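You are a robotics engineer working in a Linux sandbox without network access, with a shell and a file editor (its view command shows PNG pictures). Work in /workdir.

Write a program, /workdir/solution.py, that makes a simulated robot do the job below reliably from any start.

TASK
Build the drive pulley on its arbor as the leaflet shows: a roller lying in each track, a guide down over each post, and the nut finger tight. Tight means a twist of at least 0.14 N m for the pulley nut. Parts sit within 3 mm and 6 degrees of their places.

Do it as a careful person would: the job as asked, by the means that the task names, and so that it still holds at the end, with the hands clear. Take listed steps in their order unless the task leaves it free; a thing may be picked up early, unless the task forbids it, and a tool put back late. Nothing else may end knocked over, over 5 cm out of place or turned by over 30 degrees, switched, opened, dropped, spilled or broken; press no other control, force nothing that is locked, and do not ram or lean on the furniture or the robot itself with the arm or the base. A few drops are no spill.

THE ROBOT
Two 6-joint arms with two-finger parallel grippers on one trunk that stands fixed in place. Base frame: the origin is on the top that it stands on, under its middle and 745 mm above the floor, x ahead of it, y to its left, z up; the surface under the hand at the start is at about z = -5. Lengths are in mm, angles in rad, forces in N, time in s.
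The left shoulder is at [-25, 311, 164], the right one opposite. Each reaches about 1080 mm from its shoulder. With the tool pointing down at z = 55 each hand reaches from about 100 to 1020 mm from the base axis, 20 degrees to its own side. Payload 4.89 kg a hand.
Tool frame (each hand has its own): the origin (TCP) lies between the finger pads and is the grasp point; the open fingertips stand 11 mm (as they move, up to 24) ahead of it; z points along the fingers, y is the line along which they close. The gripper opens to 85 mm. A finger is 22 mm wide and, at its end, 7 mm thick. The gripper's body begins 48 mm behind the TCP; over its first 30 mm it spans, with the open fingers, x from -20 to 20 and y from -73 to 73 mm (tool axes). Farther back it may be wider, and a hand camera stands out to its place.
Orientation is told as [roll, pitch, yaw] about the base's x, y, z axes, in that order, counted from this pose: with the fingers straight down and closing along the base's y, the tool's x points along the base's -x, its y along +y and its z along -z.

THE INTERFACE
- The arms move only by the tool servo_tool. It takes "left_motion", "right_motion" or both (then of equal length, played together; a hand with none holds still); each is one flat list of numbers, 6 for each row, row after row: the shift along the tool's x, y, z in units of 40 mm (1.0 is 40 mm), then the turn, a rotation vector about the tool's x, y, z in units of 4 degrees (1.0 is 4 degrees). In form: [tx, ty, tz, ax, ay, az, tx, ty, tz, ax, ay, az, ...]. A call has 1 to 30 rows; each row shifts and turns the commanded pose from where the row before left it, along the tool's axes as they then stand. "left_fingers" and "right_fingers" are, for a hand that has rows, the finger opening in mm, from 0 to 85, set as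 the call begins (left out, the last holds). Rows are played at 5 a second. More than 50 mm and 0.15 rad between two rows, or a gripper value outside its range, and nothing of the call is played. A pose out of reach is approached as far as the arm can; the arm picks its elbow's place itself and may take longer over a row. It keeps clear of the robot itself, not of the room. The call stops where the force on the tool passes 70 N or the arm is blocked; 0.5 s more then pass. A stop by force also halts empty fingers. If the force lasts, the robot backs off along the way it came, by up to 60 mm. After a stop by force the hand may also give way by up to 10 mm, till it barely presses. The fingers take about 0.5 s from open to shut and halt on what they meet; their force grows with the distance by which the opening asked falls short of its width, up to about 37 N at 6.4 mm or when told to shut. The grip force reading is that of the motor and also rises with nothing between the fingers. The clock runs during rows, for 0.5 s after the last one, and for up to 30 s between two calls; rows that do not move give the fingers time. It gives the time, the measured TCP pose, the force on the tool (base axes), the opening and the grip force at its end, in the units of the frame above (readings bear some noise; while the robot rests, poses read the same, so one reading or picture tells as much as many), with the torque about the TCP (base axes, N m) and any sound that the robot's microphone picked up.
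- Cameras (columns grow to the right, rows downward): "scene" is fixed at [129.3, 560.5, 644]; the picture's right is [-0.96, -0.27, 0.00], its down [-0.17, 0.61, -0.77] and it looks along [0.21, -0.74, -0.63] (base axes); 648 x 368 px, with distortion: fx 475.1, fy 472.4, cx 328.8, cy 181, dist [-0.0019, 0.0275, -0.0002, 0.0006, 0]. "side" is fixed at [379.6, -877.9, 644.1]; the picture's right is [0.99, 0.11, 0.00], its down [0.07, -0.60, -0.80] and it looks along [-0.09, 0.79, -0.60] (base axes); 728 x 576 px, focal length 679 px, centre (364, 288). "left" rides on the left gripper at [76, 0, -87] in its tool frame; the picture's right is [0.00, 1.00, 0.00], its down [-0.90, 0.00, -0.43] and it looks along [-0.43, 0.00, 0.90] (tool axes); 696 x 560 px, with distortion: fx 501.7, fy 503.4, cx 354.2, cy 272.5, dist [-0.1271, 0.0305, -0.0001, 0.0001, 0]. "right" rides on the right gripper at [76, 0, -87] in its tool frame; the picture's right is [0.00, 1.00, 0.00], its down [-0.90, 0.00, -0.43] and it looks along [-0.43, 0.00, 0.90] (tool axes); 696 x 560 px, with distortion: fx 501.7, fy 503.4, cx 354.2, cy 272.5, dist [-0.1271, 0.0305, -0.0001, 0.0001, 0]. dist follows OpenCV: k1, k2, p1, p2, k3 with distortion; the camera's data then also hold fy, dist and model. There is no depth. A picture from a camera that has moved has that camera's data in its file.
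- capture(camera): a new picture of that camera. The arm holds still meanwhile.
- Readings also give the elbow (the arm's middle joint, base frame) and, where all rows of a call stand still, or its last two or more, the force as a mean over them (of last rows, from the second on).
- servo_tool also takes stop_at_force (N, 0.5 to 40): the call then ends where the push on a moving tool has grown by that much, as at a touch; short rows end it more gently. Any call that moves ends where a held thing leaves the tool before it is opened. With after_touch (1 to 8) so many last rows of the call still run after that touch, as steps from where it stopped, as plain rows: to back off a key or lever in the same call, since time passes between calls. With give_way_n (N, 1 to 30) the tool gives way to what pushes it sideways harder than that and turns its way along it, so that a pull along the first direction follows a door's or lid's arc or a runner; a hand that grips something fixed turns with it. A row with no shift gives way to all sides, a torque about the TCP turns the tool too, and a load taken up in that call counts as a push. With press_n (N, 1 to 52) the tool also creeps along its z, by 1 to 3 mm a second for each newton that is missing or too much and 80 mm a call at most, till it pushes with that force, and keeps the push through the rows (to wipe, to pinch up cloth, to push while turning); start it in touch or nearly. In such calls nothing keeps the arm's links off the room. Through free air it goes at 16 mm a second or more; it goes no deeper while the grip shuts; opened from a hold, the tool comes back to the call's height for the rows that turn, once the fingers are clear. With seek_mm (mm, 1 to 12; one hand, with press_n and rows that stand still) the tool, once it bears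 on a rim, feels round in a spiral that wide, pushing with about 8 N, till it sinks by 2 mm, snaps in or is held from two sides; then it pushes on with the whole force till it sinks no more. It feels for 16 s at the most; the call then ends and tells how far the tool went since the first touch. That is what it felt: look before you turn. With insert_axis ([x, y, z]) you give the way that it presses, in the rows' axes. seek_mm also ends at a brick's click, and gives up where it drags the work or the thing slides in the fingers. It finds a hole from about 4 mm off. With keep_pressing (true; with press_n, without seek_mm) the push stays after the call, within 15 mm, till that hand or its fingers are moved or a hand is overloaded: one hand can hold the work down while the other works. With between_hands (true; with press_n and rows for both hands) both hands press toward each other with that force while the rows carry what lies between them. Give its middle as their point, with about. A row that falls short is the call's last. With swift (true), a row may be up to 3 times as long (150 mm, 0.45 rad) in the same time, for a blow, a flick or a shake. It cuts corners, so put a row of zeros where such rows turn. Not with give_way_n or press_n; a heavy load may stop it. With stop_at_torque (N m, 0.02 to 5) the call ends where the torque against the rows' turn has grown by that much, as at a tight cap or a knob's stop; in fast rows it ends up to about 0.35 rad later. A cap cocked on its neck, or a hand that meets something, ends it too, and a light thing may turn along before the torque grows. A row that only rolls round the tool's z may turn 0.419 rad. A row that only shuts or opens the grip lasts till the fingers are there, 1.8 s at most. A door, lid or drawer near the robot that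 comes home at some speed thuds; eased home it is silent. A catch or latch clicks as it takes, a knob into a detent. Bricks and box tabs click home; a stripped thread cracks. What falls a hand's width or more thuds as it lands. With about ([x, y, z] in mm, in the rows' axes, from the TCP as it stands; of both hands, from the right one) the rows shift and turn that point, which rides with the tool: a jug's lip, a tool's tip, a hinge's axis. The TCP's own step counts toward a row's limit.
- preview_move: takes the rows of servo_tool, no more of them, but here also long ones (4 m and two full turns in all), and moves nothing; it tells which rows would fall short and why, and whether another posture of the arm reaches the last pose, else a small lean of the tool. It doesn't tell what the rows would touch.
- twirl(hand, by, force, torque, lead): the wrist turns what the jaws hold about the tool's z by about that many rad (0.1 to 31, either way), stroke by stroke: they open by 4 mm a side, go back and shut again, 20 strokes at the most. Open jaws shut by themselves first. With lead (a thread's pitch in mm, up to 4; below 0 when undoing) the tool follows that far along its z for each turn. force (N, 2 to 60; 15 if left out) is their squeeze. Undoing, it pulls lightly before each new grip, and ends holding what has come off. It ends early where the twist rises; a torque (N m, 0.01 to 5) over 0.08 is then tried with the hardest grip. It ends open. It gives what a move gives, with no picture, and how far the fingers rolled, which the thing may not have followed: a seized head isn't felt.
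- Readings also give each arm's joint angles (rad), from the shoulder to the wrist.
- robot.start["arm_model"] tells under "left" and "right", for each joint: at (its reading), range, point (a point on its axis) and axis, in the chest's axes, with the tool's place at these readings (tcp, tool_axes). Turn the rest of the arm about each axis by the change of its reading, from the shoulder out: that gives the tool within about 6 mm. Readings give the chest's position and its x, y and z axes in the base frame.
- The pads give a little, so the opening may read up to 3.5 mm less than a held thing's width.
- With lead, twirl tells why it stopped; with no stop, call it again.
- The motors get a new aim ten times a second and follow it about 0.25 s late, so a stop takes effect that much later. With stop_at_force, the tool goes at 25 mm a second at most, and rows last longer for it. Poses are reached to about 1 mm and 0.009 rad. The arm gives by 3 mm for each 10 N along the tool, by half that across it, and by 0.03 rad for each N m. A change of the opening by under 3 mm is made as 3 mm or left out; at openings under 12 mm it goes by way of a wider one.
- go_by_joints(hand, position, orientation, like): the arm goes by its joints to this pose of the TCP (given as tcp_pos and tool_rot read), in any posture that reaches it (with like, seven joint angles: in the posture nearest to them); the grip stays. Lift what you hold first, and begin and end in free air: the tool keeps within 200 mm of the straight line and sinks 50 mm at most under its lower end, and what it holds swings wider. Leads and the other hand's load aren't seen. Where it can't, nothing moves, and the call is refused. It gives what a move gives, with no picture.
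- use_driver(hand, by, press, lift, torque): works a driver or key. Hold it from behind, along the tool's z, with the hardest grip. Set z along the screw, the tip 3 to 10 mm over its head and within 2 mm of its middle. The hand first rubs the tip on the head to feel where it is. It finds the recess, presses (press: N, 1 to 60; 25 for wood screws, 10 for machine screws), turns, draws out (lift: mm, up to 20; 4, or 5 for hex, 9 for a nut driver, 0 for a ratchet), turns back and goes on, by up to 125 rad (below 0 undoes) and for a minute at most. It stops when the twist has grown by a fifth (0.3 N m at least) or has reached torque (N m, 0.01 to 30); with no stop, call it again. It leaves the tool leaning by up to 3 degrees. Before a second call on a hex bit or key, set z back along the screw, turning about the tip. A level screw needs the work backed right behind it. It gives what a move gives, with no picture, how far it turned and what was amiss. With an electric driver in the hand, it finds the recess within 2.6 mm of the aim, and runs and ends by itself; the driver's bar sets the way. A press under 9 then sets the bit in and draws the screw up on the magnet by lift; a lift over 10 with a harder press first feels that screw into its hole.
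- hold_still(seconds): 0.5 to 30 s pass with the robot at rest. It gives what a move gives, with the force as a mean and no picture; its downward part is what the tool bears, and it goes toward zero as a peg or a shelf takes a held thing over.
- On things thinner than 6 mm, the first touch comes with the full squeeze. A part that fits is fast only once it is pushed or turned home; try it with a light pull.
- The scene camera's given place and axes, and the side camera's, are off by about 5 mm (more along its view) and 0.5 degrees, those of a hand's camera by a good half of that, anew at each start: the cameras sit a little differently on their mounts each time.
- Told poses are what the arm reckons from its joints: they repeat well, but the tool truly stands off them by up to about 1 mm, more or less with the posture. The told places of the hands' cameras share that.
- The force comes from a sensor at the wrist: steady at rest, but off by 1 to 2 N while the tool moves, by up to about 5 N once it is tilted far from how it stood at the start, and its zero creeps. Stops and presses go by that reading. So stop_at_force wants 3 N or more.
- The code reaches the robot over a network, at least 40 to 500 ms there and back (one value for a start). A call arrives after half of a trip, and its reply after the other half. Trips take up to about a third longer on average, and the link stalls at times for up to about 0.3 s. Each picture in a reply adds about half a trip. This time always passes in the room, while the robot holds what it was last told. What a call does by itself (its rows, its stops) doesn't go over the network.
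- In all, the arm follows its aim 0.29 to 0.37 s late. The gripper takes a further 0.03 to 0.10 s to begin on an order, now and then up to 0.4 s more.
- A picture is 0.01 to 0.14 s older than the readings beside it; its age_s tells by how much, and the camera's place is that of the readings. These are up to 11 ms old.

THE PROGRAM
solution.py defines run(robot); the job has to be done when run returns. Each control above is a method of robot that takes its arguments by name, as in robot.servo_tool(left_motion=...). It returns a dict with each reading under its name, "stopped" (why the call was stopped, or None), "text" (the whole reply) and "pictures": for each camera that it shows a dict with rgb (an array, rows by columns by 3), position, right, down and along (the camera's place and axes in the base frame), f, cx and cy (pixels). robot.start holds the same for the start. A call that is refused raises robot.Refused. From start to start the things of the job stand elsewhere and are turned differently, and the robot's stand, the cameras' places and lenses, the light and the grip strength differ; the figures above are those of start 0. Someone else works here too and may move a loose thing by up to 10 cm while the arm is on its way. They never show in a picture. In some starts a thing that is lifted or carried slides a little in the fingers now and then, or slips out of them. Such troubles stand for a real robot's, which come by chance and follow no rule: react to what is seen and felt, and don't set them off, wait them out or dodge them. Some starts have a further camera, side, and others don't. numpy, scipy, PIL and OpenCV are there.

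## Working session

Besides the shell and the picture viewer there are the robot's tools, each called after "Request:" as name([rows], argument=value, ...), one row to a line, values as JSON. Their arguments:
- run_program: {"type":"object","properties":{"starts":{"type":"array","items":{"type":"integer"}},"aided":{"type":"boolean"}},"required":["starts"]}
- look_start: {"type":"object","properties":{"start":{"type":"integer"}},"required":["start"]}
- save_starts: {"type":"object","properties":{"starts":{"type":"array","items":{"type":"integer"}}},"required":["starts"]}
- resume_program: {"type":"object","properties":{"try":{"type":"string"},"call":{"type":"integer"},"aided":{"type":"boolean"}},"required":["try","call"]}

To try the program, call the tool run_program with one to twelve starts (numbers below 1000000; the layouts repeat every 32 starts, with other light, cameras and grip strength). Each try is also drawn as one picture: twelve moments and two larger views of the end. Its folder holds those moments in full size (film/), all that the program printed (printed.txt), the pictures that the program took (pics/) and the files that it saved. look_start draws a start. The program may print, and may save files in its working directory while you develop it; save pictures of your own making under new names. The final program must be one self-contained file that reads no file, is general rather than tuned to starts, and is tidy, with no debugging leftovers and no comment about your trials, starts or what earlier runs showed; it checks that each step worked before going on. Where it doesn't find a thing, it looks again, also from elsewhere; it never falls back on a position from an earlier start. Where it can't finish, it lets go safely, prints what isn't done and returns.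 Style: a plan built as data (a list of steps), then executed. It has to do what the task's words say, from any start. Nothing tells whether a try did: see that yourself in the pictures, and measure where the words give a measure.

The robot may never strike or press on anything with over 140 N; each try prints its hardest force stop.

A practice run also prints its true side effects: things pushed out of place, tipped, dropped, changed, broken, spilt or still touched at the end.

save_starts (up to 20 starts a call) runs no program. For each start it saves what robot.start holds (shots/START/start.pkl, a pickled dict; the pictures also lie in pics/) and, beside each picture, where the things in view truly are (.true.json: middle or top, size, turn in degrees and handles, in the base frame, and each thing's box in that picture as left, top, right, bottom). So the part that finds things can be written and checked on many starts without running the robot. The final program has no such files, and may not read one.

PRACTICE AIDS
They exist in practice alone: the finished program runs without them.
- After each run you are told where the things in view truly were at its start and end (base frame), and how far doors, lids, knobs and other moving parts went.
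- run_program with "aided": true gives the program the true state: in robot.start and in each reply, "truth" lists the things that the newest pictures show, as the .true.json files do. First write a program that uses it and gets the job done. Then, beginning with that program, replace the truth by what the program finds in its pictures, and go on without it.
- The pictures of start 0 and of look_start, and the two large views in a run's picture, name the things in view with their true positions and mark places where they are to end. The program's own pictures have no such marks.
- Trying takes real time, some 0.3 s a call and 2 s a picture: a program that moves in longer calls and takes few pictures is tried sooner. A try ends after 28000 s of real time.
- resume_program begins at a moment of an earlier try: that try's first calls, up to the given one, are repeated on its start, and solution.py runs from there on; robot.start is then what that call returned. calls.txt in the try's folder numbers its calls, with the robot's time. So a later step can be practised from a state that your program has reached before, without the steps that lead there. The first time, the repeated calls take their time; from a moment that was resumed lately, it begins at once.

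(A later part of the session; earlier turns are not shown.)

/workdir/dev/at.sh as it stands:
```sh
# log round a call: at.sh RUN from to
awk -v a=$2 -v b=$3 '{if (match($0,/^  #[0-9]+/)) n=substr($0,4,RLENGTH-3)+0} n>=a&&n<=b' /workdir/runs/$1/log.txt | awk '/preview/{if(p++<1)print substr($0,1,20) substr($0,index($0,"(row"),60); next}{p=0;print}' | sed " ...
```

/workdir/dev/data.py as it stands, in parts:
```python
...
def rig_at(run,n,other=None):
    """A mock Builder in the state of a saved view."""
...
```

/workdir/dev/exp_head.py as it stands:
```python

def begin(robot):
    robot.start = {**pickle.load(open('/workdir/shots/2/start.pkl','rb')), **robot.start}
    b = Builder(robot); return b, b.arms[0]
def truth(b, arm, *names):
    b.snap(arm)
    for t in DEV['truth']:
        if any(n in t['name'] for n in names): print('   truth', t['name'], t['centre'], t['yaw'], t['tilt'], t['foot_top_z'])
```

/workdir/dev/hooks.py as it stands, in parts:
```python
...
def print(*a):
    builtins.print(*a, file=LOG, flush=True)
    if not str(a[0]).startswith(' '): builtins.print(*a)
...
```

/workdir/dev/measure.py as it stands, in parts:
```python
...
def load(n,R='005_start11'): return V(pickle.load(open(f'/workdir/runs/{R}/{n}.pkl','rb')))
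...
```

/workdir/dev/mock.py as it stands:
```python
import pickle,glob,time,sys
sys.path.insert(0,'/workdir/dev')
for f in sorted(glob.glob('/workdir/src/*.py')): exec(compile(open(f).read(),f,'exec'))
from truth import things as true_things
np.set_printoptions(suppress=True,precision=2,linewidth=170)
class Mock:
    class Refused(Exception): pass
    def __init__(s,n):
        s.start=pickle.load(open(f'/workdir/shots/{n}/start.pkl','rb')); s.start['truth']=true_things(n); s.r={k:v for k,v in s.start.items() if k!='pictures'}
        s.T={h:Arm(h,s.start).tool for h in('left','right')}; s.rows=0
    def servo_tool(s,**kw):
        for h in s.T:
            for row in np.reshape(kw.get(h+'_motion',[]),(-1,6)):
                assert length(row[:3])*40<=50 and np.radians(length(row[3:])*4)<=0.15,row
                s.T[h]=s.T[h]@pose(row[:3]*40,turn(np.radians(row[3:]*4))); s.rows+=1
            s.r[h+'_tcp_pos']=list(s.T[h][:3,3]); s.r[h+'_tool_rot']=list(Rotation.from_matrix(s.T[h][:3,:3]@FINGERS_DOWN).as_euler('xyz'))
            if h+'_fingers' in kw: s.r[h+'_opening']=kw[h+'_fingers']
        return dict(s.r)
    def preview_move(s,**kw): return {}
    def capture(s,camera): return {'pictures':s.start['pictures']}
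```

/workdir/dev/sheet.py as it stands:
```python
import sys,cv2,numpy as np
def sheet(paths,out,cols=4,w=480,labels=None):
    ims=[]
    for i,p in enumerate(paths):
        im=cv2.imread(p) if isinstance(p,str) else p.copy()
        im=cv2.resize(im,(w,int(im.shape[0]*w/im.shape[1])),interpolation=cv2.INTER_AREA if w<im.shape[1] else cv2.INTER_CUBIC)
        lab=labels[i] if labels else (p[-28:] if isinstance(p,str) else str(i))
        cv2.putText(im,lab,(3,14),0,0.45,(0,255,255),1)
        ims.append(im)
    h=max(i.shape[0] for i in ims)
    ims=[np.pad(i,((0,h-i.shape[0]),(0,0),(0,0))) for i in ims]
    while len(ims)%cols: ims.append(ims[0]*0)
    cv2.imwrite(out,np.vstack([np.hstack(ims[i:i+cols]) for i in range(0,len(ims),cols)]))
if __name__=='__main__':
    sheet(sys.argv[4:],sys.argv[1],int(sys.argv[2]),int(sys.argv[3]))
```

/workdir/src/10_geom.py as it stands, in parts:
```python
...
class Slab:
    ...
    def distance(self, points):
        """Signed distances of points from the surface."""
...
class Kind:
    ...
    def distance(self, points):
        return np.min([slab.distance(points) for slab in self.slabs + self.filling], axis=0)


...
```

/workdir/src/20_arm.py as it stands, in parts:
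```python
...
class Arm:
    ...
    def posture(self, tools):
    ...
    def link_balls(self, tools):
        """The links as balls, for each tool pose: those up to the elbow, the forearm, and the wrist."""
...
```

```bash
cd /workdir/dev; grep -n -i "70 N\|passed\|overload" ../runs/037_start76/log.txt | cut -c1-300; grep -i "force" ../runs/037_start76/calls.txt | head -3
```

```text
187:  #174 servo_tool right 28 {'press_n': 38} [324.3, -176.8, 79.0] F [-0.2, 0.8, 0.2] o 23.0 t 350.4 stopped in row 12 (right hand): the force on the tool passed its limit at 70 N (the readings are from after the stop) {'stops so far': '1, the hardest at 70 N'}
188:  #175 servo_tool right 7  [323.5, -176.7, 142.5] F [0.1, 0.0, -0.1] o 27.7 t 352.6  {'stops so far': '1, the hardest at 70 N'}
194:  #178 servo_tool right 9 {'right_fingers': 85.0} [296.7, -48.2, 142.2] F [0.0, -0.4, -0.5] o 85.3 t 355.7  {'stops so far': '1, the hardest at 70 N'}
197:  #181 servo_tool right 12 {'right_fingers': 31.0} [276.1, -74.1, 81.5] F [-0.3, 0.5, 0.1] o 31.3 t 363.1  {'stops so far': '1, the hardest at 70 N'}
201:  #184 servo_tool right 3 {'right_fingers': 31.0} [276.1, -73.9, 62.8] F [-0.4, 0.4, -0.7] o 31.3 t 364.9  {'stops so far': '1, the hardest at 70 N'}
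202:  #185 servo_tool right 10 {'stop_at_force': 5.0} [276.3, -74.1, 32.8] F [0.5, 0.2, 0.0] o 31.3 t 367.7  {'stops so far': '1, the hardest at 70 N'}
203:  #186 servo_tool right 3 {'right_fingers': 10.0} [276.3, -74.1, 32.9] F [0.3, 0.8, -0.1] o 16.9 t 369.8  {'stops so far': '1, the hardest at 70 N'}
204:  #187 servo_tool right 3  [276.1, -74.4, 62.9] F [-0.3, 0.0, -0.2] o 16.9 t 371.2  {'stops so far': '1, the hardest at 70 N'}
207:  #189 servo_tool right 13  [339.2, -155.8, 145.1] F [-0.5, 1.0, -0.7] o 16.9 t 374.6  {'stops so far': '1, the hardest at 70 N'}
211:  #191 servo_tool right 1  [339.0, -155.7, 142.6] F [0.0, 0.9, 0.2] o 16.9 t 375.9  {'stops so far': '1, the hardest at 70 N'}
212:  #192 servo_tool right 26 {'stop_at_force': 4} [338.8, -155.3, 84.5] F [-0.8, 1.3, -0.1] o 16.9 t 381.9  {'stops so far': '1, the hardest at 70 N'}
214:  #193 servo_tool right 3 {'right_fingers': 19.9} [338.8, -155.3, 84.5] F [-0.9, 1.0, -0.1] o 20.2 t 383.4  {'stops so far': '1, the hardest at 70 N'}
215:  #194 servo_tool right 7  [338.6, -155.5, 149.1] F [-0.2, 0.8, -0.9] o 20.2 t 385.5  {'stops so far': '1, the hardest at 70 N'}
222:  #197 servo_tool right 7 {'right_fingers': 85.0} [477.6, -165.5, 142.9] F [-0.8, 0.4, -0.7] o 85.0 t 388.2  {'stops so far': '1, the hardest at 70 N'}
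225:  #200 servo_tool right 9 {'right_fingers': 31.0} [462.4, -197.8, 82.0] F [-0.8, 0.4, 0.2] o 31.0 t 394.8  {'stops so far': '1, the hardest at 70 N'}
229:  #203 servo_tool right 3 {'right_fingers': 31.0} [462.1, -197.7, 62.9] F [0.1, 0.4, 0.1] o 31.0 t 396.6  {'stops so far': '1, the hardest at 70 N'}
230:  #204 servo_tool right 10 {'stop_at_force': 5.0} [461.7, -197.2, 33.1] F [-0.8, 0.4, 0.4] o 31.0 t 399.4  {'stops so far': '1, the hardest at 70 N'}
231:  #205 servo_tool right 3 {'right_fingers': 10.0} [461.7, -197.3, 33.2] F [-0.5, 0.7, 0.2] o 16.9 t 400.9  {'stops so far': '1, the hardest at 70 N'}
232:  #206 servo_tool right 3  [461.7, -197.2, 63.6] F [-1.0, 0.2, -1.0] o 16.9 t 402.2  {'stops so far': '1, the hardest at 70 N'}
235:  #208 servo_tool right 12  [313.8, -153.5, 145.1] F [0.0, 0.1, -0.8] o 16.9 t 405.5  {'stops so far': '1, the hardest at 70 N'}
239:  #210 servo_tool right 1  [314.1, -153.4, 142.5] F [-0.5, 0.6, -0.9] o 16.9 t 406.7  {'stops so far': '1, the hardest at 70 N'}
240:  #211 servo_tool right 26 {'stop_at_force': 4} [314.1, -153.6, 84.5] F [0.0, 0.7, 0.0] o 16.9 t 412.7  {'stops so far': '1, the hardest at 70 N'}
242:  #212 servo_tool right 3 {'right_fingers': 19.9} [314.1, -153.6, 84.5] F [-0.5, 0.6, 0.5] o 20.2 t 414.0  {'stops so far': '1, the hardest at 70 N'}
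243:  #213 servo_tool right 7  [313.4, -154.0, 149.8] F [-0.8, 0.6, -0.5] o 20.2 t 416.1  {'stops so far': '1, the hardest at 70 N'}
250:  #216 servo_tool right 7 {'right_fingers': 85.0} [394.1, -78.0, 143.3] F [-0.6, -0.2, -1.7] o 85.3 t 418.8  {'stops so far': '1, the hardest at 70 N'}
253:  #219 servo_tool right 8 {'right_fingers': 31.0} [413.5, -107.3, 81.1] F [0.0, 1.0, -0.4] o 31.0 t 425.1  {'stops so far': '1, the hardest at 70 N'}
257:  #222 servo_tool right 3 {'right_fingers': 31.0} [413.6, -107.3, 62.3] F [-0.2, -0.3, -0.4] o 31.0 t 426.8  {'stops so far': '1, the hardest at 70 N'}
258:  #223 servo_tool right 10 {'stop_at_force': 5.0} [413.8, -107.8, 32.4] F [0.2, -0.1, -0.7] o 31.0 t 429.6  {'stops so far': '1, the hardest at 70 N'}
259:  #224 servo_tool right 3 {'right_fingers': 10.0} [413.8, -107.8, 32.5] F [-0.2, 0.1, -0.3] o 16.9 t 431.1  {'stops so far': '1, the hardest at 70 N'}
260:  #225 servo_tool right 3  [413.2, -108.0, 62.6] F [0.5, -0.1, -1.8] o 16.9 t 432.5  {'stops so far': '1, the hardest at 70 N'}
263:  #227 servo_tool right 11  [300.8, -174.8, 145.5] F [0.3, 0.8, -1.2] o 16.9 t 435.5  {'stops so far': '1, the hardest at 70 N'}
267:  #229 servo_tool right 1  [300.7, -174.7, 142.4] F [0.1, 0.4, -0.4] o 16.9 t 436.8  {'stops so far': '1, the hardest at 70 N'}
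268:  #230 servo_tool right 26 {'stop_at_force': 4} [300.3, -174.5, 84.3] F [-0.7, -0.2, -1.0] o 16.9 t 442.8  {'stops so far': '1, the hardest at 70 N'}
270:  #231 servo_tool right 3 {'right_fingers': 19.9} [300.3, -174.5, 84.3] F [-0.8, -0.1, -0.7] o 20.2 t 444.1  {'stops so far': '1, the hardest at 70 N'}
271:  #232 servo_tool right 7  [300.1, -174.4, 149.5] F [0.5, 0.5, -0.4] o 20.2 t 446.2  {'stops so far': '1, the hardest at 70 N'}
278:  #235 servo_tool right 7 {'right_fingers': 85.0} [441.7, -108.1, 143.2] F [-0.7, -0.6, 0.0] o 85.3 t 448.9  {'stops so far': '1, the hardest at 70 N'}
281:  #238 servo_tool right 7 {'right_fingers': 31.0} [475.7, -108.8, 81.5] F [-0.6, -0.5, -0.8] o 31.7 t 454.3  {'stops so far': '1, the hardest at 70 N'}
285:  #241 servo_tool right 3 {'right_fingers': 31.0} [475.9, -108.9, 62.7] F [-0.6, 0.3, -1.1] o 31.7 t 456.0  {'stops so far': '1, the hardest at 70 N'}
286:  #242 servo_tool right 11 {'stop_at_force': 5.0} [476.0, -108.9, 32.5] F [-0.2, 0.9, -0.4] o 31.7 t 458.9  {'stops so far': '1, the hardest at 70 N'}
287:  #243 servo_tool right 3 {'right_fingers': 10.0} [476.0, -108.8, 32.7] F [-0.5, 0.3, 2.8] o 16.9 t 461.1  {'stops so far': '1, the hardest at 70 N'}
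288:  #244 servo_tool right 3  [476.0, -109.0, 62.5] F [-0.3, 0.1, -1.4] o 16.9 t 462.5  {'stops so far': '1, the hardest at 70 N'}
291:  #246 servo_tool right 30  [362.9, -173.5, 145.5] F [-0.2, -0.1, 0.2] o 16.9 t 469.4  {'stops so far': '1, the hardest at 70 N'}
292:  #247 servo_tool right 14  [310.3, -197.2, 145.4] F [0.3, 0.5, -0.3] o 16.9 t 472.9  {'stops so far': '1, the hardest at 70 N'}
296:  #249 servo_tool right 1  [310.4, -197.1, 143.5] F [-0.7, 0.6, -0.4] o 16.9 t 474.1  {'stops so far': '1, the hardest at 70 N'}
297:  #250 servo_tool right 26 {'stop_at_force': 4} [310.7, -196.9, 84.5] F [0.1, 0.4, -0.1] o 16.9 t 480.1  {'stops so far': '1, the hardest at 70 N'}
299:  #251 servo_tool right 3 {'right_fingers': 19.9} [310.7, -196.9, 84.5] F [0.0, 0.0, 0.1] o 20.2 t 481.4  {'stops so far': '1, the hardest at 70 N'}
300:  #252 servo_tool right 7  [310.3, -196.8, 150.5] F [-0.9, 0.7, -0.6] o 20.2 t 483.5  {'stops so far': '1, the hardest at 70 N'}
307:  #255 servo_tool right 24 {'right_fingers': 85.0} [99.7, -238.7, 142.6] F [0.4, -0.1, 0.4] o 85.0 t 489.6  {'stops so far': '1, the hardest at 70 N'}
310:  #258 servo_tool right 23  [143.2, -813.6, 351.5] F [0.0, 0.1, -1.0] o 85.0 t 501.0  {'stops so far': '1, the hardest at 70 N'}
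311:  #260 servo_tool left 30 {'left_fingers': 31.0} [167.0, -208.9, 98.6] F [0.2, -0.2, 0.0] o 31.7 t 507.8  {'stops so far': '1, the hardest at 70 N'}
312:  #261 servo_tool left 5 {'left_fingers': 31.0} [69.1, -251.7, 80.3] F [0.5, -0.2, -0.2] o 31.7 t 509.5  {'stops so far': '1, the hardest at 70 N'}
316:  #264 servo_tool left 3 {'left_fingers': 31.0} [69.4, -251.8, 61.8] F [0.4, 0.0, 0.1] o 31.7 t 511.4  {'stops so far': '1, the hardest at 70 N'}
317:  #265 servo_tool left 10 {'stop_at_force': 5.0} [69.3, -251.6, 31.0] F [0.1, -0.3, 0.6] o 31.7 t 514.1  {'stops so far': '1, the hardest at 70 N'}
318:  #266 servo_tool left 3 {'left_fingers': 10.0} [69.2, -251.6, 31.0] F [0.3, -0.4, 0.6] o 16.9 t 515.7  {'stops so far': '1, the hardest at 70 N'}
319:  #267 servo_tool left 3  [69.2, -251.8, 61.1] F [0.2, -0.2, -0.8] o 16.9 t 517.0  {'stops so far': '1, the hardest at 70 N'}
322:  #269 servo_tool left 13  [335.2, -198.0, 145.3] F [-0.2, -0.2, -0.7] o 16.9 t 520.7  {'stops so far': '1, the hardest at 70 N'}
326:  #271 servo_tool left 1  [334.2, -197.9, 142.5] F [0.0, -0.1, -0.5] o 16.9 t 522.0  {'stops so far': '1, the hardest at 70 N'}
327:  #272 servo_tool left 26 {'stop_at_force': 4} [334.6, -198.2, 83.8] F [0.3, -0.5, 0.0] o 16.9 t 528.0  {'stops so far': '1, the hardest at 70 N'}
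329:  #273 servo_tool left 3 {'left_fingers': 19.9} [334.6, -198.2, 83.8] F [0.3, -0.5, 0.1] o 20.2 t 529.3  {'stops so far': '1, the hardest at 70 N'}
330:  #274 servo_tool left 7  [334.6, -197.7, 148.9] F [-0.1, 0.0, -0.5] o 20.2 t 531.5  {'stops so far': '1, the hardest at 70 N'}
337:  #277 servo_tool right 8  [-92.9, -792.6, 351.5] F [0.0, 0.8, -0.1] o 85.0 t 534.3  {'stops so far': '1, the hardest at 70 N'}
338:  #279 servo_tool left 9 {'left_fingers': 85.0} [151.6, -294.5, 142.7] F [-1.9, 0.3, 0.7] o 85.3 t 536.9  {'stops so far': '1, the hardest at 70 N'}
347:  #288 servo_tool left 7 {'left_fingers': 31.0} [158.0, -277.5, 73.9] F [-1.4, 0.2, 2.1] o 31.7 t 545.4  {'stops so far': '1, the hardest at 70 N'}
351:  #291 servo_tool left 3 {'left_fingers': 31.0} [148.4, -277.3, 57.2] F [-1.2, 0.4, 1.8] o 31.7 t 547.1  {'stops so far': '1, the hardest at 70 N'}
352:  #292 servo_tool left 10 {'stop_at_force': 5.0} [133.5, -277.6, 30.5] F [-1.4, 0.2, 1.6] o 31.7 t 549.9  {'stops so far': '1, the hardest at 70 N'}
353:  #293 servo_tool left 3 {'left_fingers': 10.0} [133.6, -277.6, 30.6] F [-1.3, 0.1, 1.6] o 16.9 t 551.4  {'stops so far': '1, the hardest at 70 N'}
354:  #294 servo_tool left 3  [133.9, -277.7, 60.4] F [-1.6, 0.4, 1.2] o 16.9 t 552.8  {'stops so far': '1, the hardest at 70 N'}
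357:  #296 servo_tool left 15  [349.3, -176.7, 144.2] F [-0.5, -0.3, -0.4] o 16.9 t 556.6  {'stops so far': '1, the hardest at 70 N'}
361:  #298 servo_tool left 1  [348.9, -177.8, 140.9] F [0.0, 0.0, -0.3] o 16.9 t 557.9  {'stops so far': '1, the hardest at 70 N'}
362:  #299 servo_tool left 25 {'stop_at_force': 4} [348.7, -178.0, 83.2] F [-0.1, -0.2, 0.1] o 16.9 t 563.7  {'stops so far': '1, the hardest at 70 N'}
364:  #300 servo_tool left 3 {'left_fingers': 19.9} [348.7, -178.0, 83.1] F [0.2, -0.4, 0.0] o 20.2 t 565.2  {'stops so far': '1, the hardest at 70 N'}
365:  #301 servo_tool left 7  [348.6, -178.1, 149.0] F [0.2, -0.1, -0.4] o 20.2 t 567.3  {'stops so far': '1, the hardest at 70 N'}
372:  #304 servo_tool left 9 {'left_fingers': 85.0} [393.8, 40.8, 134.7] F [-0.2, -0.3, 1.4] o 85.3 t 570.4  {'stops so far': '1, the hardest at 70 N'}
375:  #307 servo_tool left 7 {'left_fingers': 40.6} [366.1, 24.4, 72.5] F [0.4, -0.2, 0.2] o 40.3 t 573.4  {'stops so far': '1, the hardest at 70 N'}
379:  #310 servo_tool left 3 {'left_fingers': 40.6} [366.2, 24.5, 53.7] F [0.1, -0.5, 0.4] o 40.3 t 575.1  {'stops so far': '1, the hardest at 70 N'}
380:  #311 servo_tool left 10 {'stop_at_force': 5.0} [366.1, 24.8, 23.0] F [0.1, -0.2, 0.1] o 40.3 t 577.9  {'stops so far': '1, the hardest at 70 N'}
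381:  #312 servo_tool left 3 {'left_fingers': 19.6} [366.0, 24.8, 23.0] F [-0.8, 0.1, 2.4] o 26.6 t 580.1  {'stops so far': '1, the hardest at 70 N'}
382:  #313 servo_tool left 3  [365.8, 25.0, 52.9] F [0.3, -0.1, -2.2] o 26.6 t 581.4  {'stops so far': '1, the hardest at 70 N'}
385:  #315 servo_tool left 13  [323.3, -175.5, 135.5] F [0.2, 0.1, -2.1] o 26.6 t 584.9  {'stops so far': '1, the hardest at 70 N'}
389:  #317 servo_tool left 1  [324.4, -175.5, 132.2] F [0.0, 0.4, -1.6] o 26.6 t 586.1  {'stops so far': '1, the hardest at 70 N'}
390:  #318 servo_tool left 30 {'stop_at_force': 5.0} [324.1, -176.4, 92.7] F [0.4, -0.2, -1.7] o 26.6 t 592.9  {'stops so far': '1, the hardest at 70 N'}
391:  #319 servo_tool left 5 {'stop_at_force': 5.0} [324.2, -176.3, 90.7] F [0.1, -0.4, -1.8] o 26.6 t 594.2 stopped in row 4 (left hand): TOUCH {'stops so far': '1, the hardest at 70 N'}
393:  #320 servo_tool left 3 {'left_fingers': 36.6} [324.2, -176.9, 90.2] F [0.5, -0.4, -0.3] o 36.4 t 595.8  {'stops so far': '1, the hardest at 70 N'}
394:  #321 servo_tool left 6  [324.0, -176.5, 139.2] F [0.1, 0.0, -0.4] o 36.4 t 597.7  {'stops so far': '1, the hardest at 70 N'}
403:  #325 servo_tool left 7 {'left_fingers': 85.0} [196.3, -187.5, 142.4] F [-0.7, 0.2, 1.1] o 85.0 t 600.9  {'stops so far': '1, the hardest at 70 N'}
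406:  #328 servo_tool left 9 {'left_fingers': 34.0} [164.7, -188.3, 79.9] F [0.1, -0.3, -0.3] o 33.8 t 607.3  {'stops so far': '1, the hardest at 70 N'}
410:  #331 servo_tool left 3 {'left_fingers': 34.0} [164.7, -188.2, 59.8] F [0.0, -0.7, 0.3] o 33.8 t 609.1  {'stops so far': '1, the hardest at 70 N'}
411:  #332 servo_tool left 10 {'stop_at_force': 5.0} [164.9, -188.3, 29.6] F [-0.4, -0.2, 0.2] o 33.8 t 611.9  {'stops so far': '1, the hardest at 70 N'}
412:  #333 servo_tool left 3 {'left_fingers': 13.0} [164.9, -188.3, 29.6] F [-0.1, -0.4, 0.0] o 20.2 t 614.1  {'stops so far': '1, the hardest at 70 N'}
413:  #334 servo_tool left 3  [164.8, -188.1, 59.6] F [-0.1, -0.7, -0.6] o 20.2 t 615.4  {'stops so far': '1, the hardest at 70 N'}
416:  #336 servo_tool left 14  [361.8, -157.6, 142.7] F [-0.4, -0.2, -0.3] o 20.2 t 619.1  {'stops so far': '1, the hardest at 70 N'}
420:  #338 servo_tool left 1  [361.4, -158.4, 139.4] F [0.1, -0.3, -0.3] o 20.2 t 620.5  {'stops so far': '1, the hardest at 70 N'}
421:  #339 servo_tool left 24 {'stop_at_force': 7} [361.5, -158.8, 89.2] F [-1.0, 0.1, 4.4] o 20.2 t 626.1  {'stops so far': '1, the hardest at 70 N'}
423:  #340 servo_tool left 3 {'left_fingers': 30.2} [361.4, -158.8, 89.3] F [0.2, -0.2, 0.0] o 29.9 t 628.0  {'stops so far': '1, the hardest at 70 N'}
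424:  #341 servo_tool left 7  [361.4, -158.7, 145.5] F [-0.2, 0.0, -0.7] o 29.9 t 630.1  {'stops so far': '1, the hardest at 70 N'}
426:  #343 servo_tool left 4 {'left_fingers': 12.5} [361.4, -158.5, 136.3] F [0.0, -0.2, -0.3] o 13.0 t 631.8  {'stops so far': '1, the hardest at 70 N'}
428:  #344 servo_tool left 13 {'stop_at_force': 5.0} [361.5, -158.2, 96.0] F [0.1, -0.2, 3.2] o 13.0 t 635.1  {'stops so far': '1, the hardest at 70 N'}
429:  #345 servo_tool left 6  [361.7, -158.2, 140.9] F [-0.2, -0.2, -0.5] o 13.0 t 637.1  {'stops so far': '1, the hardest at 70 N'}
435:  #348 servo_tool left 9 {'left_fingers': 85.0} [144.2, -184.5, 142.9] F [0.0, 0.3, 1.2] o 85.3 t 640.2  {'stops so far': '1, the hardest at 70 N'}
438:  #351 servo_tool left 27 {'left_fingers': 34.0} [117.4, -199.7, 80.2] F [0.2, -0.3, 0.0] o 34.6 t 649.3  {'stops so far': '1, the hardest at 70 N'}
442:  #354 servo_tool left 3 {'left_fingers': 34.0} [117.5, -199.9, 59.3] F [-0.2, 0.0, 0.0] o 34.6 t 651.1  {'stops so far': '1, the hardest at 70 N'}
443:  #355 servo_tool left 10 {'stop_at_force': 5.0} [117.4, -200.3, 29.6] F [-0.3, 0.0, 0.2] o 34.6 t 653.9  {'stops so far': '1, the hardest at 70 N'}
444:  #356 servo_tool left 3 {'left_fingers': 13.0} [117.4, -200.3, 29.7] F [-0.4, 0.0, 0.2] o 20.2 t 656.0  {'stops so far': '1, the hardest at 70 N'}
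445:  #357 servo_tool left 4  [117.5, -200.2, 59.9] F [0.2, -0.1, -0.6] o 20.2 t 657.6  {'stops so far': '1, the hardest at 70 N'}
448:  #359 servo_tool left 13  [289.4, -152.1, 142.9] F [-0.1, -0.3, -0.2] o 20.2 t 661.0  {'stops so far': '1, the hardest at 70 N'}
452:  #361 servo_tool left 1  [290.6, -152.8, 139.7] F [-0.2, -0.4, -0.2] o 20.2 t 662.3  {'stops so far': '1, the hardest at 70 N'}
453:  #362 servo_tool left 24 {'stop_at_force': 7} [290.4, -152.9, 89.3] F [-0.5, 0.4, 2.8] o 20.2 t 667.9  {'stops so far': '1, the hardest at 70 N'}
455:  #363 servo_tool left 3 {'left_fingers': 30.2} [290.4, -152.9, 88.4] F [0.1, 0.1, 0.9] o 29.9 t 669.5  {'stops so far': '1, the hardest at 70 N'}
456:  #364 servo_tool left 7  [290.6, -152.6, 145.2] F [0.2, 0.0, -0.5] o 29.9 t 671.6  {'stops so far': '1, the hardest at 70 N'}
458:  #366 servo_tool left 4 {'left_fingers': 12.5} [290.5, -152.8, 137.2] F [0.2, -0.2, 0.0] o 13.0 t 673.2  {'stops so far': '1, the hardest at 70 N'}
460:  #367 servo_tool left 14 {'stop_at_force': 5.0} [290.4, -152.7, 96.1] F [-0.2, 0.0, 2.6] o 13.0 t 676.7  {'stops so far': '1, the hardest at 70 N'}
461:  #368 servo_tool left 6  [290.4, -152.6, 141.5] F [-0.2, -0.1, -0.4] o 13.0 t 678.7  {'stops so far': '1, the hardest at 70 N'}
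467:  #371 servo_tool left 7 {'left_fingers': 85.0} [186.2, -186.8, 141.9] F [2.3, -0.6, -0.5] o 85.3 t 681.3  {'stops so far': '1, the hardest at 70 N'}
470:  #374 servo_tool left 30  [468.9, 602.2, 307.2] F [0.3, -0.3, -0.2] o 85.3 t 691.8  {'stops so far': '1, the hardest at 70 N'}
471:  #375 servo_tool left 9  [322.8, 725.2, 351.6] F [0.9, 0.0, -0.3] o 85.3 t 694.4  {'stops so far': '1, the hardest at 70 N'}
472:  #377 servo_tool right 30 {'right_fingers': 34.0} [302.1, -273.9, 350.6] F [0.0, -0.1, -0.2] o 34.6 t 701.2  {'stops so far': '1, the hardest at 70 N'}
473:  #378 servo_tool right 14 {'right_fingers': 34.0} [211.7, -202.6, 78.7] F [-0.4, 0.9, -0.1] o 34.6 t 704.8  {'stops so far': '1, the hardest at 70 N'}
477:  #381 servo_tool right 3 {'right_fingers': 34.0} [212.2, -202.8, 59.6] F [-0.4, 0.3, 0.4] o 34.6 t 706.6  {'stops so far': '1, the hardest at 70 N'}
478:  #382 servo_tool right 10 {'stop_at_force': 5.0} [212.3, -202.9, 29.5] F [-0.7, 0.3, -0.8] o 34.6 t 709.4  {'stops so far': '1, the hardest at 70 N'}
479:  #383 servo_tool right 3 {'right_fingers': 13.0} [212.2, -202.9, 29.5] F [0.0, 0.4, -0.8] o 20.2 t 711.5  {'stops so far': '1, the hardest at 70 N'}
480:  #384 servo_tool right 3  [211.6, -202.9, 59.0] F [-0.8, 0.4, -0.8] o 20.2 t 712.9  {'stops so far': '1, the hardest at 70 N'}
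483:  #386 servo_tool right 30  [310.9, -215.6, 142.0] F [-1.0, 0.5, -0.2] o 20.2 t 719.8  {'stops so far': '1, the hardest at 70 N'}
484:  #387 servo_tool right 5  [321.4, -218.7, 142.2] F [-0.8, 1.4, -0.4] o 20.2 t 721.5  {'stops so far': '1, the hardest at 70 N'}
488:  #389 servo_tool right 1  [321.5, -218.0, 139.4] F [-0.3, -0.1, -0.7] o 20.2 t 722.8  {'stops so far': '1, the hardest at 70 N'}
489:  #390 servo_tool right 24 {'stop_at_force': 7} [321.6, -218.0, 89.1] F [-1.6, 1.3, 4.6] o 20.2 t 728.4  {'stops so far': '1, the hardest at 70 N'}
491:  #391 servo_tool right 3 {'right_fingers': 30.2} [321.6, -218.0, 89.2] F [-0.4, 0.8, 0.2] o 29.9 t 730.3  {'stops so far': '1, the hardest at 70 N'}
492:  #392 servo_tool right 7  [321.4, -218.0, 145.1] F [-0.1, 0.3, -0.9] o 29.9 t 732.5  {'stops so far': '1, the hardest at 70 N'}
494:  #394 servo_tool right 4 {'right_fingers': 12.5} [321.3, -218.0, 136.8] F [-0.3, -0.2, 0.0] o 13.0 t 734.1  {'stops so far': '1, the hardest at 70 N'}
496:  #395 servo_tool right 14 {'stop_at_force': 5.0} [321.0, -217.7, 95.9] F [-0.3, 0.7, 2.8] o 13.0 t 737.6  {'stops so far': '1, the hardest at 70 N'}
497:  #396 servo_tool right 6  [320.7, -217.8, 141.8] F [0.6, 0.5, -0.9] o 13.0 t 739.6  {'stops so far': '1, the hardest at 70 N'}
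503:  #399 servo_tool right 11 {'right_fingers': 85.0} [378.2, -376.8, 149.9] F [0.0, 0.6, -0.2] o 85.3 t 743.0  {'stops so far': '1, the hardest at 70 N'}
506:  #402 servo_tool right 7 {'right_fingers': 42.0} [405.3, -360.8, 80.3] F [0.0, 0.7, 0.3] o 42.1 t 747.0  {'stops so far': '1, the hardest at 70 N'}
510:  #405 servo_tool right 3 {'right_fingers': 42.0} [404.5, -360.7, 63.0] F [-0.1, 0.7, -0.4] o 42.1 t 748.8  {'stops so far': '1, the hardest at 70 N'}
511:  #406 servo_tool right 10 {'stop_at_force': 5.0} [405.1, -360.9, 33.8] F [-0.1, 0.3, 0.6] o 42.1 t 751.5  {'stops so far': '1, the hardest at 70 N'}
512:  #407 servo_tool right 3 {'right_fingers': 21.0} [405.2, -361.0, 33.8] F [-0.2, 0.4, 0.6] o 28.1 t 753.0  {'stops so far': '1, the hardest at 70 N'}
513:  #408 servo_tool right 3  [405.0, -360.8, 63.5] F [-0.9, 0.7, -0.2] o 28.1 t 754.4  {'stops so far': '1, the hardest at 70 N'}
516:  #410 servo_tool right 27  [323.6, -176.8, 129.1] F [-0.5, 0.8, -0.3] o 28.1 t 760.6  {'stops so far': '1, the hardest at 70 N'}
520:  #412 servo_tool right 1  [324.0, -177.1, 125.9] F [-0.2, 0.0, -0.8] o 28.1 t 762.0  {'stops so far': '1, the hardest at 70 N'}
521:  #413 servo_tool right 26 {'stop_at_force': 5.0} [323.9, -176.8, 96.8] F [-0.3, 0.6, 0.5] o 28.1 t 767.5 stopped in row 25 (right hand): TOUCH {'stops so far': '1, the hardest at 70 N'}
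523:  #414 servo_tool right 3 {'right_fingers': 38.1} [323.9, -176.8, 96.8] F [-0.1, 0.8, 0.5] o 37.4 t 769.0  {'stops so far': '1, the hardest at 70 N'}
524:  #415 servo_tool right 5  [323.6, -177.4, 133.0] F [-0.1, -0.3, 0.1] o 37.4 t 770.8  {'stops so far': '1, the hardest at 70 N'}
531:  #418 servo_tool right 11 {'right_fingers': 85.0} [507.5, 76.3, 139.0] F [-0.2, 0.3, -0.4] o 85.3 t 774.2  {'stops so far': '1, the hardest at 70 N'}
534:  #421 servo_tool right 9 {'right_fingers': 33.0} [480.0, 59.8, 72.3] F [0.6, 0.6, -0.1] o 32.8 t 778.6  {'stops so far': '1, the hardest at 70 N'}
538:  #424 servo_tool right 3 {'right_fingers': 33.0} [479.9, 60.8, 52.5] F [-0.6, 0.5, 0.5] o 32.8 t 781.2  {'stops so far': '1, the hardest at 70 N'}
539:  #425 servo_tool right 10 {'stop_at_force': 5.0} [479.9, 60.6, 22.4] F [-0.2, -0.1, -0.4] o 32.8 t 784.0  {'stops so far': '1, the hardest at 70 N'}
540:  #426 servo_tool right 3 {'right_fingers': 12.0} [479.9, 60.6, 22.5] F [-0.4, -0.3, -0.4] o 19.1 t 785.5  {'stops so far': '1, the hardest at 70 N'}
541:  #427 servo_tool right 3  [479.9, 60.7, 52.4] F [-0.7, 0.9, -1.3] o 19.1 t 786.9  {'stops so far': '1, the hardest at 70 N'}
544:  #429 servo_tool right 16  [324.1, -176.9, 134.7] F [0.5, 0.7, -1.3] o 19.1 t 791.0  {'stops so far': '1, the hardest at 70 N'}
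548:  #431 servo_tool right 1  [323.0, -176.9, 132.3] F [-0.7, 0.6, -0.1] o 19.1 t 792.3  {'stops so far': '1, the hardest at 70 N'}
549:  #432 servo_tool right 17 {'stop_at_force': 5.0} [323.5, -176.9, 115.8] F [0.2, -0.3, 0.3] o 18.7 t 795.8 stopped in row 15 (right hand): TOUCH {'stops so far': '1, the hardest at 70 N'}
552:  #433 twirl right 0 {'by': 12, 'torque': 0.25, 'lead': 1.75} [323.8, -176.7, 111.9] F [-0.9, 0.3, -0.9] o 29.2 t 836.4  {'stops so far': '1, the hardest at 70 N', 'fingers rolled': 12.008, 'strokes': 5}
553:  #434 twirl right 0 {'by': 12, 'torque': 0.25, 'lead': 1.75} [324.2, -176.4, 108.0] F [-0.6, 0.6, 0.4] o 29.2 t 884.5  {'stops so far': '1, the hardest at 70 N', 'fingers rolled': 12.008, 'strokes': 5}
554:  #435 twirl right 0 {'by': 12, 'torque': 0.25, 'lead': 1.75} [324.2, -176.3, 103.6] F [-0.6, 0.1, -0.8] o 29.2 t 934.4  {'stops so far': '1, the hardest at 70 N', 'fingers rolled': 12.008, 'strokes': 5}
555:  #436 twirl right 0 {'by': 12, 'torque': 0.25, 'lead': 1.75} [324.1, -176.1, 102.8] F [-0.7, 0.3, -0.9] o 29.2 t 957.2 the twist at the wrist rose to the torque asked for {'stops so far': '1, the hardest at 70 N', 'fingers rolled': 1.798, 'strokes': 3}
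556:  #437 twirl right 0 {'by': 12, 'torque': 0.25, 'lead': 1.75} [324.2, -176.1, 102.8] F [-0.2, -0.5, 0.0] o 29.2 t 968.5 the twist at the wrist rose to the torque asked for {'stops so far': '1, the hardest at 70 N', 'fingers rolled': 0.017, 'strokes': 2}
557:  #438 servo_tool right 3 {'right_fingers': 32.0} [324.2, -176.1, 102.8] F [-0.1, -0.4, 0.1] o 32.4 t 969.8  {'stops so far': '1, the hardest at 70 N'}
558:  #439 servo_tool right 7  [323.8, -176.4, 163.0] F [-0.6, 0.1, -0.1] o 32.4 t 971.9  {'stops so far': '1, the hardest at 70 N'}
563:  #442 servo_tool right 6 {'right_fingers': 85.0} [323.9, -215.9, 219.9] F [0.0, 0.1, -0.4] o 85.3 t 974.4  {'stops so far': '1, the hardest at 70 N'}
```

```bash
cd /workdir/dev; sh at.sh 037_start76 168 175 160; cat data.py; cat > /tmp/f.py <<'E'
from data import *
import pickle
d=pickle.load(open('/workdir/runs/037_start75/v039.pkl','rb'))
print(d['tool'], d['table']); print([(n,F[:3,3].round()) for n,F,s in d['things']])
E
./py /tmp/f.py; cat ../runs/037_start75/printed.txt | tail -5
```

```text
  #168 right 11 {'saf': 12} [330.3, -173.4, 98.5] F [0.7, 0.1, -3.0] o 34.9  11 : TOUCH 
 > sink True off goal [ 0.8   0.85 27.8 ]
  #169 right 3 {'right': 44.9} [330.3, -173.4, 98.5] F [0.1, 0.1, 0.3] o 45.4  
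  #170 right 7  [329.6, -173.6, 154.8] F [-0.4, 0.0, -1.2] o 45.4  
 > place
  #172 right 7 {'right': 28.0} [324.0, -176.4, 137.2] F [-0.7, 0.5, -0.2] o 28.4  
 > come_over
  #173 right 30 {'saf': 5.0} [324.0, -176.6, 106.3] F [-0.5, 0.3, 0.3] o 28.4  14 : TOUCH 
  #174 right 28 {'press_n': 38} [324.3, -176.8, 79.0] F [-0.2, 0.8, 0.2] o 23.0  12 : the force on the tool passed its limit at 70 N (the readings are from afte
  #175 right 7  [323.5, -176.7, 142.5] F [0.1, 0.0, -0.1] o 27.7  
  view 38 right mount
 > measure_stack arbor [ 0.15 -0.33  0.  ] 0.0 pulley half [0.45 0.11 0.  ] -0.2
 > sits pulley half True m 0.67 c 0.76 off [-0.02 -0.01  0.  ]
 > mount pulley half ==============================
 > found_in False
from mock import *
from sheet import sheet
import os,re
START=pickle.load(open('/workdir/shots/0/start.pkl','rb'))
KINDS={k.name:k for k in list(globals().values()) if isinstance(k,Kind)}
RAIL=KINDS['rail']=Kind("rail", "yellow", [Slab(rectangle(-30, 30, -4, 4), BOARD, RAIL_TOP)], 2)
def whites(f):
    r=f.split('/')[3]; c='/tmp/white_%s.pkl'%r
    if not os.path.exists(c):
        arms={}
        for g in sorted(glob.glob(f'/workdir/runs/{r}/v*.pkl'))[:30]: load_view(g,arms)
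        pickle.dump({k:a.whites for k,a in arms.items()},open(c+str(os.getpid()),'wb')); os.rename(c+str(os.getpid()),c)
    return pickle.load(open(c,'rb'))
def load_view(f,arms=None):
    d=pickle.load(open(f,'rb')); a=Arm(d['arm'],START) if arms is None else arms.setdefault(d['arm'],Arm(d['arm'],START))
    a.tool=d['tool']; a.opening=d['opening']; a.mount=d['mount'].copy()
    if arms is None: a.whites=whites(f).get(d['arm'],[])
    v=View({**d['picture'],'rgb':cv2.imdecode(d['png'],1)},a,d['bodies']); v.d=d; v.name=f[-22:]; return v
def load_run(r):
    arms={}; return [load_view(f,arms) for f in sorted(glob.glob(f'/workdir/runs/{r}/v*.pkl'))]
def bgr(v): return v.rgb[:,:,::-1].copy()
RUNS=['008_start0','008_start8']+['009_start%d'%k for k in (25,2,4,10,14,15,20,21,23,24,28,30)]
def from_truth(t):
    k=KINDS[t['name']]; c=np.array(t['centre']); y=np.radians(t['yaw']); lo,hi=t['foot_top_z']
    if k in(LEAFLET,RING_BOARD,ROLLER_BOARD): return Thing(k,pose([*c[:2],lo],turn(Z*(y+PI/2))))
    if k in(HALF,PLATE): return Thing(k,pose([*c[:2],lo],turn(Z*(y+PI/6))))
    if k is ROLLER and hi-lo>18.5: return Thing(k,pose(c,turn(Z*y)@turn(Y*PI/2)))
    if k is BUSH and t['tilt']>45: return Thing(k,pose(c,turn(Z*y)@turn(X*PI/2)))
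    return Thing(k,pose(c,turn(Z*y)))
def run_truth(vs):
    out={}
    for v in vs:
        for t in v.d['truth'] or []: out[(t['name'],tuple(np.round(np.array(t['centre'][:2])/4)))]=t
    return [from_truth(t) for t in out.values() if t['name'] in KINDS]
def overlay(v,things,scale=1,crop=None,hiders=(),labels=True,gamma=.75):
    im=(255*(bgr(v)/255.)**gamma).astype(np.uint8); im[~v.open]=im[~v.open]*0.7+np.array([40,0,0])
    lo=np.zeros(2,int)
    if crop is not None:
        c=v.project(crop[0]); r=crop[1]*v.scale(crop[0]); lo=np.rint(c-r).astype(int); n=int(2*r)
        im=cv2.warpAffine(im,np.float32([[1,0,-lo[0]],[0,1,-lo[1]]]),(n,n)); scale=crop[2]/n
    im=cv2.resize(im,None,fx=scale,fy=scale,interpolation=cv2.INTER_CUBIC)
    for t in things:
        P,_=outline(t,v,v.relief([h for h in hiders if h is not t]))
        for q in (v.project(carry_points(t.frame,P))-lo+.5)*scale-.5: cv2.circle(im,tuple(int(round(x)) for x in q),1 if scale>2.5 else 0,(255,0,255),-1)
        if labels and len(P): cv2.putText(im,t.kind.name.split()[-1 if t.kind not in(ROLLER,SPACER) else -2]+(' %.2f'%t.score if getattr(t,'score',0) else ''),tuple(int(x) for x in (v.project(t.place)-lo)*scale+12),0,.4,(0,255,255),1)
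    return im
def load_old(n,R='005_start11'):
    d=pickle.load(open(f'/workdir/runs/{R}/{n}.pkl','rb')); return d
def rig_at(run,n,other=None):
    """A mock Builder in the state of a saved view."""
    v=load_view('/workdir/runs/%s/v%03d.pkl'%(run,n)); m=Mock(0); b=Builder(m); d=v.d
    b.things=[Thing(KINDS[k],F,0.5,f or None) for k,F,f in d['things']]; b.table=d['table']; b.unseen_up_to=0
    ar=b.one(ARBOR); b.wall=ar.frame[:3,0],ar.frame[:3,0]@ar.place+WALL_BEHIND_ARBOR
    arm=[a for a in b.arms if a.name==d['arm']][0]; o=b.other(arm); b.active=arm; b.calibrated={a:0 for a in b.arms}
    def put(a,T,op):
        a.tool=a.aim=m.T[a.name]=T; a.opening=op; m.r[a.name+'_opening']=op
    put(arm,d['tool'],d['opening']); arm.mount=d['mount']
    ps=o.tools(np.array(PARKINGS)); put(o,ps[0] if other is None else ps[np.argmin(length(ps[:,:3,3]-other))],85.); b.parked.add(o)
    v.arm=arm
    return b,arm,v
SEATS=[s[2] for s in PLAN if len(s)>2]
def stack_at(run,n):
    b,arm,v=rig_at(run,n); k=0
    for t in b.things:
        if t.seat: t.seat=SEATS[k]; k+=1
    load=[Thing(KINDS[v.d['load'][0]],v.tool@v.d['load'][1])] if v.d['load'] else []
    return b,v,load
[[  -0.28    0.92    0.26  306.8 ]
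 [   0.66    0.38   -0.65 -397.6 ]
 [  -0.7    -0.01   -0.72   69.7 ]
 [   0.      0.      0.      1.  ]] -7.939410834298977
[('arbor', array([299., -80.,  -8.])), ('leaflet', array([ 635., -102.,   -6.])), ('ring board', array([ 414., -294.,   -7.])), ('roller board', array([ 208., -260.,   -7.])), ('roller weight', array([  50., -232.,    2.
! #185 v39 set_down: stopped in row 3 (left hand): the arm was blocked (forearm on something outside); the comm
The pulley is built.
wall 1319 cpu 181 views 97 calls 485
```

```bash
cd /workdir/dev; cat > /tmp/f.py <<'E'
from data import *
b,arm,v=rig_at('037_start75',39)
T=arm.tool.copy(); T[:3,3]=[307.7,-401.5,26.7]
u,f,w=arm.link_balls(T)
print(arm.posture(T)); print(f.round()); print(w.round())
for nm,B in(('u',u),('f',f),('w',w)):
    for t in b.things:
        g=(t.distance(B[:,:3])-B[:,3])
        if g.min()<25: print(nm,t.kind.name,g.round(1))
E
./py /tmp/f.py; grep -n "^ *18[0-6]" ../runs/037_start75/calls.txt | cut -c1-200
```

```text
[  1.11 676.85  35.82  -0.77  -0.05  -0.05]
[[ 213.  116.  419.   42.]
 [ 226.   90.  387.   42.]
 [ 239.   63.  355.   42.]
 [ 252.   37.  323.   42.]
 [ 265.   11.  291.   42.]
 [ 279.  -16.  259.   42.]
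 [ 292.  -42.  226.   42.]
 [ 305.  -68.  194.   42.]
 [ 318.  -95.  162.   42.]
 [ 331. -121.  130.   42.]]
[[ 345. -114.  130.   42.]
 [ 303. -135.  130.   42.]
 [ 261. -156.  130.   42.]
 [ 220. -177.  130.   42.]
 [ 208. -175.  123.   42.]
 [ 226. -210.  162.   42.]
 [ 244. -245.  200.   42.]
 [ 237. -229.  218.   42.]
 [ 253. -268.  175.   42.]]
f arbor [348.5 305.8 263.2 221.  179.4 138.7  99.7  63.1  33.6  20.2]
w arbor [ 24.8  25.   49.6  85.3  88.4 120.3 162.7 162.1 168.6]
180:180 365.8 s servo_tool
181:181 365.9 s capture
182:182 367.1 s servo_tool
183:183 370.2 s servo_tool
184:184 371.5 s servo_tool
185:185 372.5 s servo_tool
186:186 372.7 s preview_move
```

```bash
cd /workdir/dev; cat exp.sh; head -30 exp.py; ls ../runs/037_start75/film
```

```text
cd /workdir; cat src/*.py dev/hooks.py dev/exp_head.py dev/exp.py > solution.py; python -c "import solution"; rm -rf __pycache__
def run(robot):
    b, arm = begin(robot)
    y=unit(arm.tool[:3,1]*[1,1,0])
    def W():
        b.snap(arm); return np.array([t for t in DEV['truth'] if 'washer' in t['name']][0]['centre'])
    for tilt,back,squeeze in ((0,-4,7),(0,-4,2),(0.15,0.5,7),(-0.15,0.5,7),(0.5,0.5,7),(0.5,0.5,2),(0.5,-3,7),(0.8,0.5,7),(0.8,-3,7),(0,-7,7),(0,-7,2)):
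        w=W(); a=turn(y*tilt)@-Z
        low=np.cross(y,a); low=low*np.sign(-low[2])*(10 if tilt else 0)
        g0=pinch(y,a,28,w-low-1*Z); top=shifted(g0,25*Z)
        b.play(arm,line(arm.tool,top,10)+[top],37)
        b.advance(arm,shifted(g0,-6*Z),slow=10)
        z0=arm.tool[2,3]
        tool=shifted(arm.tool,back*Z)
        b.move(arm,[shifted(tool,3*Z),tool,tool]); z1=arm.tool[2,3]; f1=arm.force[2]
        b.set_fingers(arm,28-squeeze); z2=arm.tool[2,3]; f2=arm.force[2]; o=arm.opening
        g=arm.tool
        b.play(arm,line(g,shifted(g,12*Z),4)+[shifted(g,12*Z)]*15)
        print(tilt,back,squeeze,'touch %.1f'%(z0-g0[2,3]),'at %.1f'%(z1-z0),f1,'shut %.1f'%(z2-z0),f2,o,'lifted',arm.opening,W()-w)
        b.play(arm,line(arm.tool,shifted(g,1*Z),4)+[shifted(g,Z)])
        b.set_fingers(arm,37)
        b.play(arm,line(arm.tool,top,10)+[top])
00_0s.png
01_28s.png
02_68s.png
03_95s.png
04_166s.png
05_240s.png
06_300s.png
07_429s.png
08_531s.png
09_658s.png
10_941s.png
11_1075s.png
```

```bash
cd /workdir; cat > solution.py <<'E'
def run(robot):
    s=robot.start
    print({k:s[k] for k in s if k.startswith('left')})
    for c in ('scene','side','right'):
        try: robot.capture(camera=c)
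        except Exception as e: print(c,e)
E
```

```text
(no output)
```

Request:
resume_program(try="037_start75", call=184)

```text
start 75: the program ran to its end; ended at 372 s after 3 calls; force stops 0; side effects: none; picture: runs/038_start75/film.png
truly, at the start (base frame, mm): black spacer ring middle [436.0, -238.0, 13.0], turned -112.0 degrees; steel bush middle [289.0, -171.0, 4.0], turned -8.0 degrees; pulley half middle [454.0, 238.0, 15.0], turned 144.0 degrees; ramp plate middle [363.0, 72.0, -1.0], turned 104.0 degrees; pulley washer middle [417.0, -285.0, 12.0], turned -112.0 degrees; roller weight middle [150.0, -19.0, 3.0], turned 2.0 degrees; roller weight middle [50.0, -232.0, 3.0], turned -67.0 degrees; roller weight middle [314.0, -349.0, 3.0], turned -115.0 degrees; roller weight middle [220.0, -31.0, 2.0], turned -160.0 degrees; roller weight middle [306.0, -41.0, 11.0], turned 126.0 degrees; roller weight middle [164.0, -64.0, 3.0], turned 90.0 degrees; nylon guide middle [250.0, 150.0, 2.0], turned 96.0 degrees; nylon guide middle [227.0, -87.0, 2.0], turned 109.0 degrees; nylon guide middle [447.0, -55.0, 2.0], turned 110.0 degrees; pulley nut middle [443.0, -168.0, -1.0], turned 96.0 degrees; leaflet middle [633.0, -103.0, 126.0], turned -97.0 degrees
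truly, at the end (base frame, mm): black spacer ring middle [299.0, -80.0, 25.0], turned 165.0 degrees; steel bush middle [315.0, -420.0, 10.0], turned 75.0 degrees; pulley half middle [454.0, 238.0, 15.0], turned 144.0 degrees; ramp plate middle [363.0, 72.0, -1.0], turned 104.0 degrees; pulley washer middle [417.0, -285.0, 12.0], turned -112.0 degrees; roller weight middle [150.0, -19.0, 3.0], turned 2.0 degrees; roller weight middle [50.0, -232.0, 3.0], turned -67.0 degrees; roller weight middle [227.0, 52.0, 3.0], turned 52.0 degrees; roller weight middle [315.0, 251.0, 3.0], turned 157.0 degrees; roller weight middle [164.0, -64.0, 3.0], turned 90.0 degrees; nylon guide middle [250.0, 150.0, 2.0], turned 96.0 degrees; nylon guide middle [339.0, -236.0, 2.0], turned 23.0 degrees; nylon guide middle [447.0, -55.0, 2.0], turned 110.0 degrees; pulley nut middle [443.0, -168.0, -1.0], turned 96.0 degrees; ring board middle [414.0, -294.0, 2.0], turned -112.0 degrees; roller board middle [209.0, -259.0, -1.0], turned -98.0 degrees
{'left_tcp_pos': [307.8, -402.0, 27.2], 'left_tool_rot': [0.003, -0.789, -1.173], 'left_force': [1.7, -0.4, 0.8], 'left_mean force': [1.53, -0.26, 0.66], 'left_ft_torque': [0.11, 0.29, -0.18], 'left_opening': 33.9, 'left_finger_force': 0.1, 'left_joint angles': [1.11, 0.932, 0.0, 1.473, 3.192, 1.529, -0.045], 'left_elbow': [206.2, 110.9, 417.1], "left joints allow a turn about the tool's z of": [2.967, -2.967]}
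```

```bash
cd /workdir/dev; ls ../runs/038_start75/pics | tail -8; python sheet.py /tmp/a.png 2 720 $(ls ../runs/038_start75/pics/*.png | tail -3 | grep -v right)
```

```text
217_scene.json
217_scene.png
218_side.json
218_side.png
219_right.json
219_right.png
```

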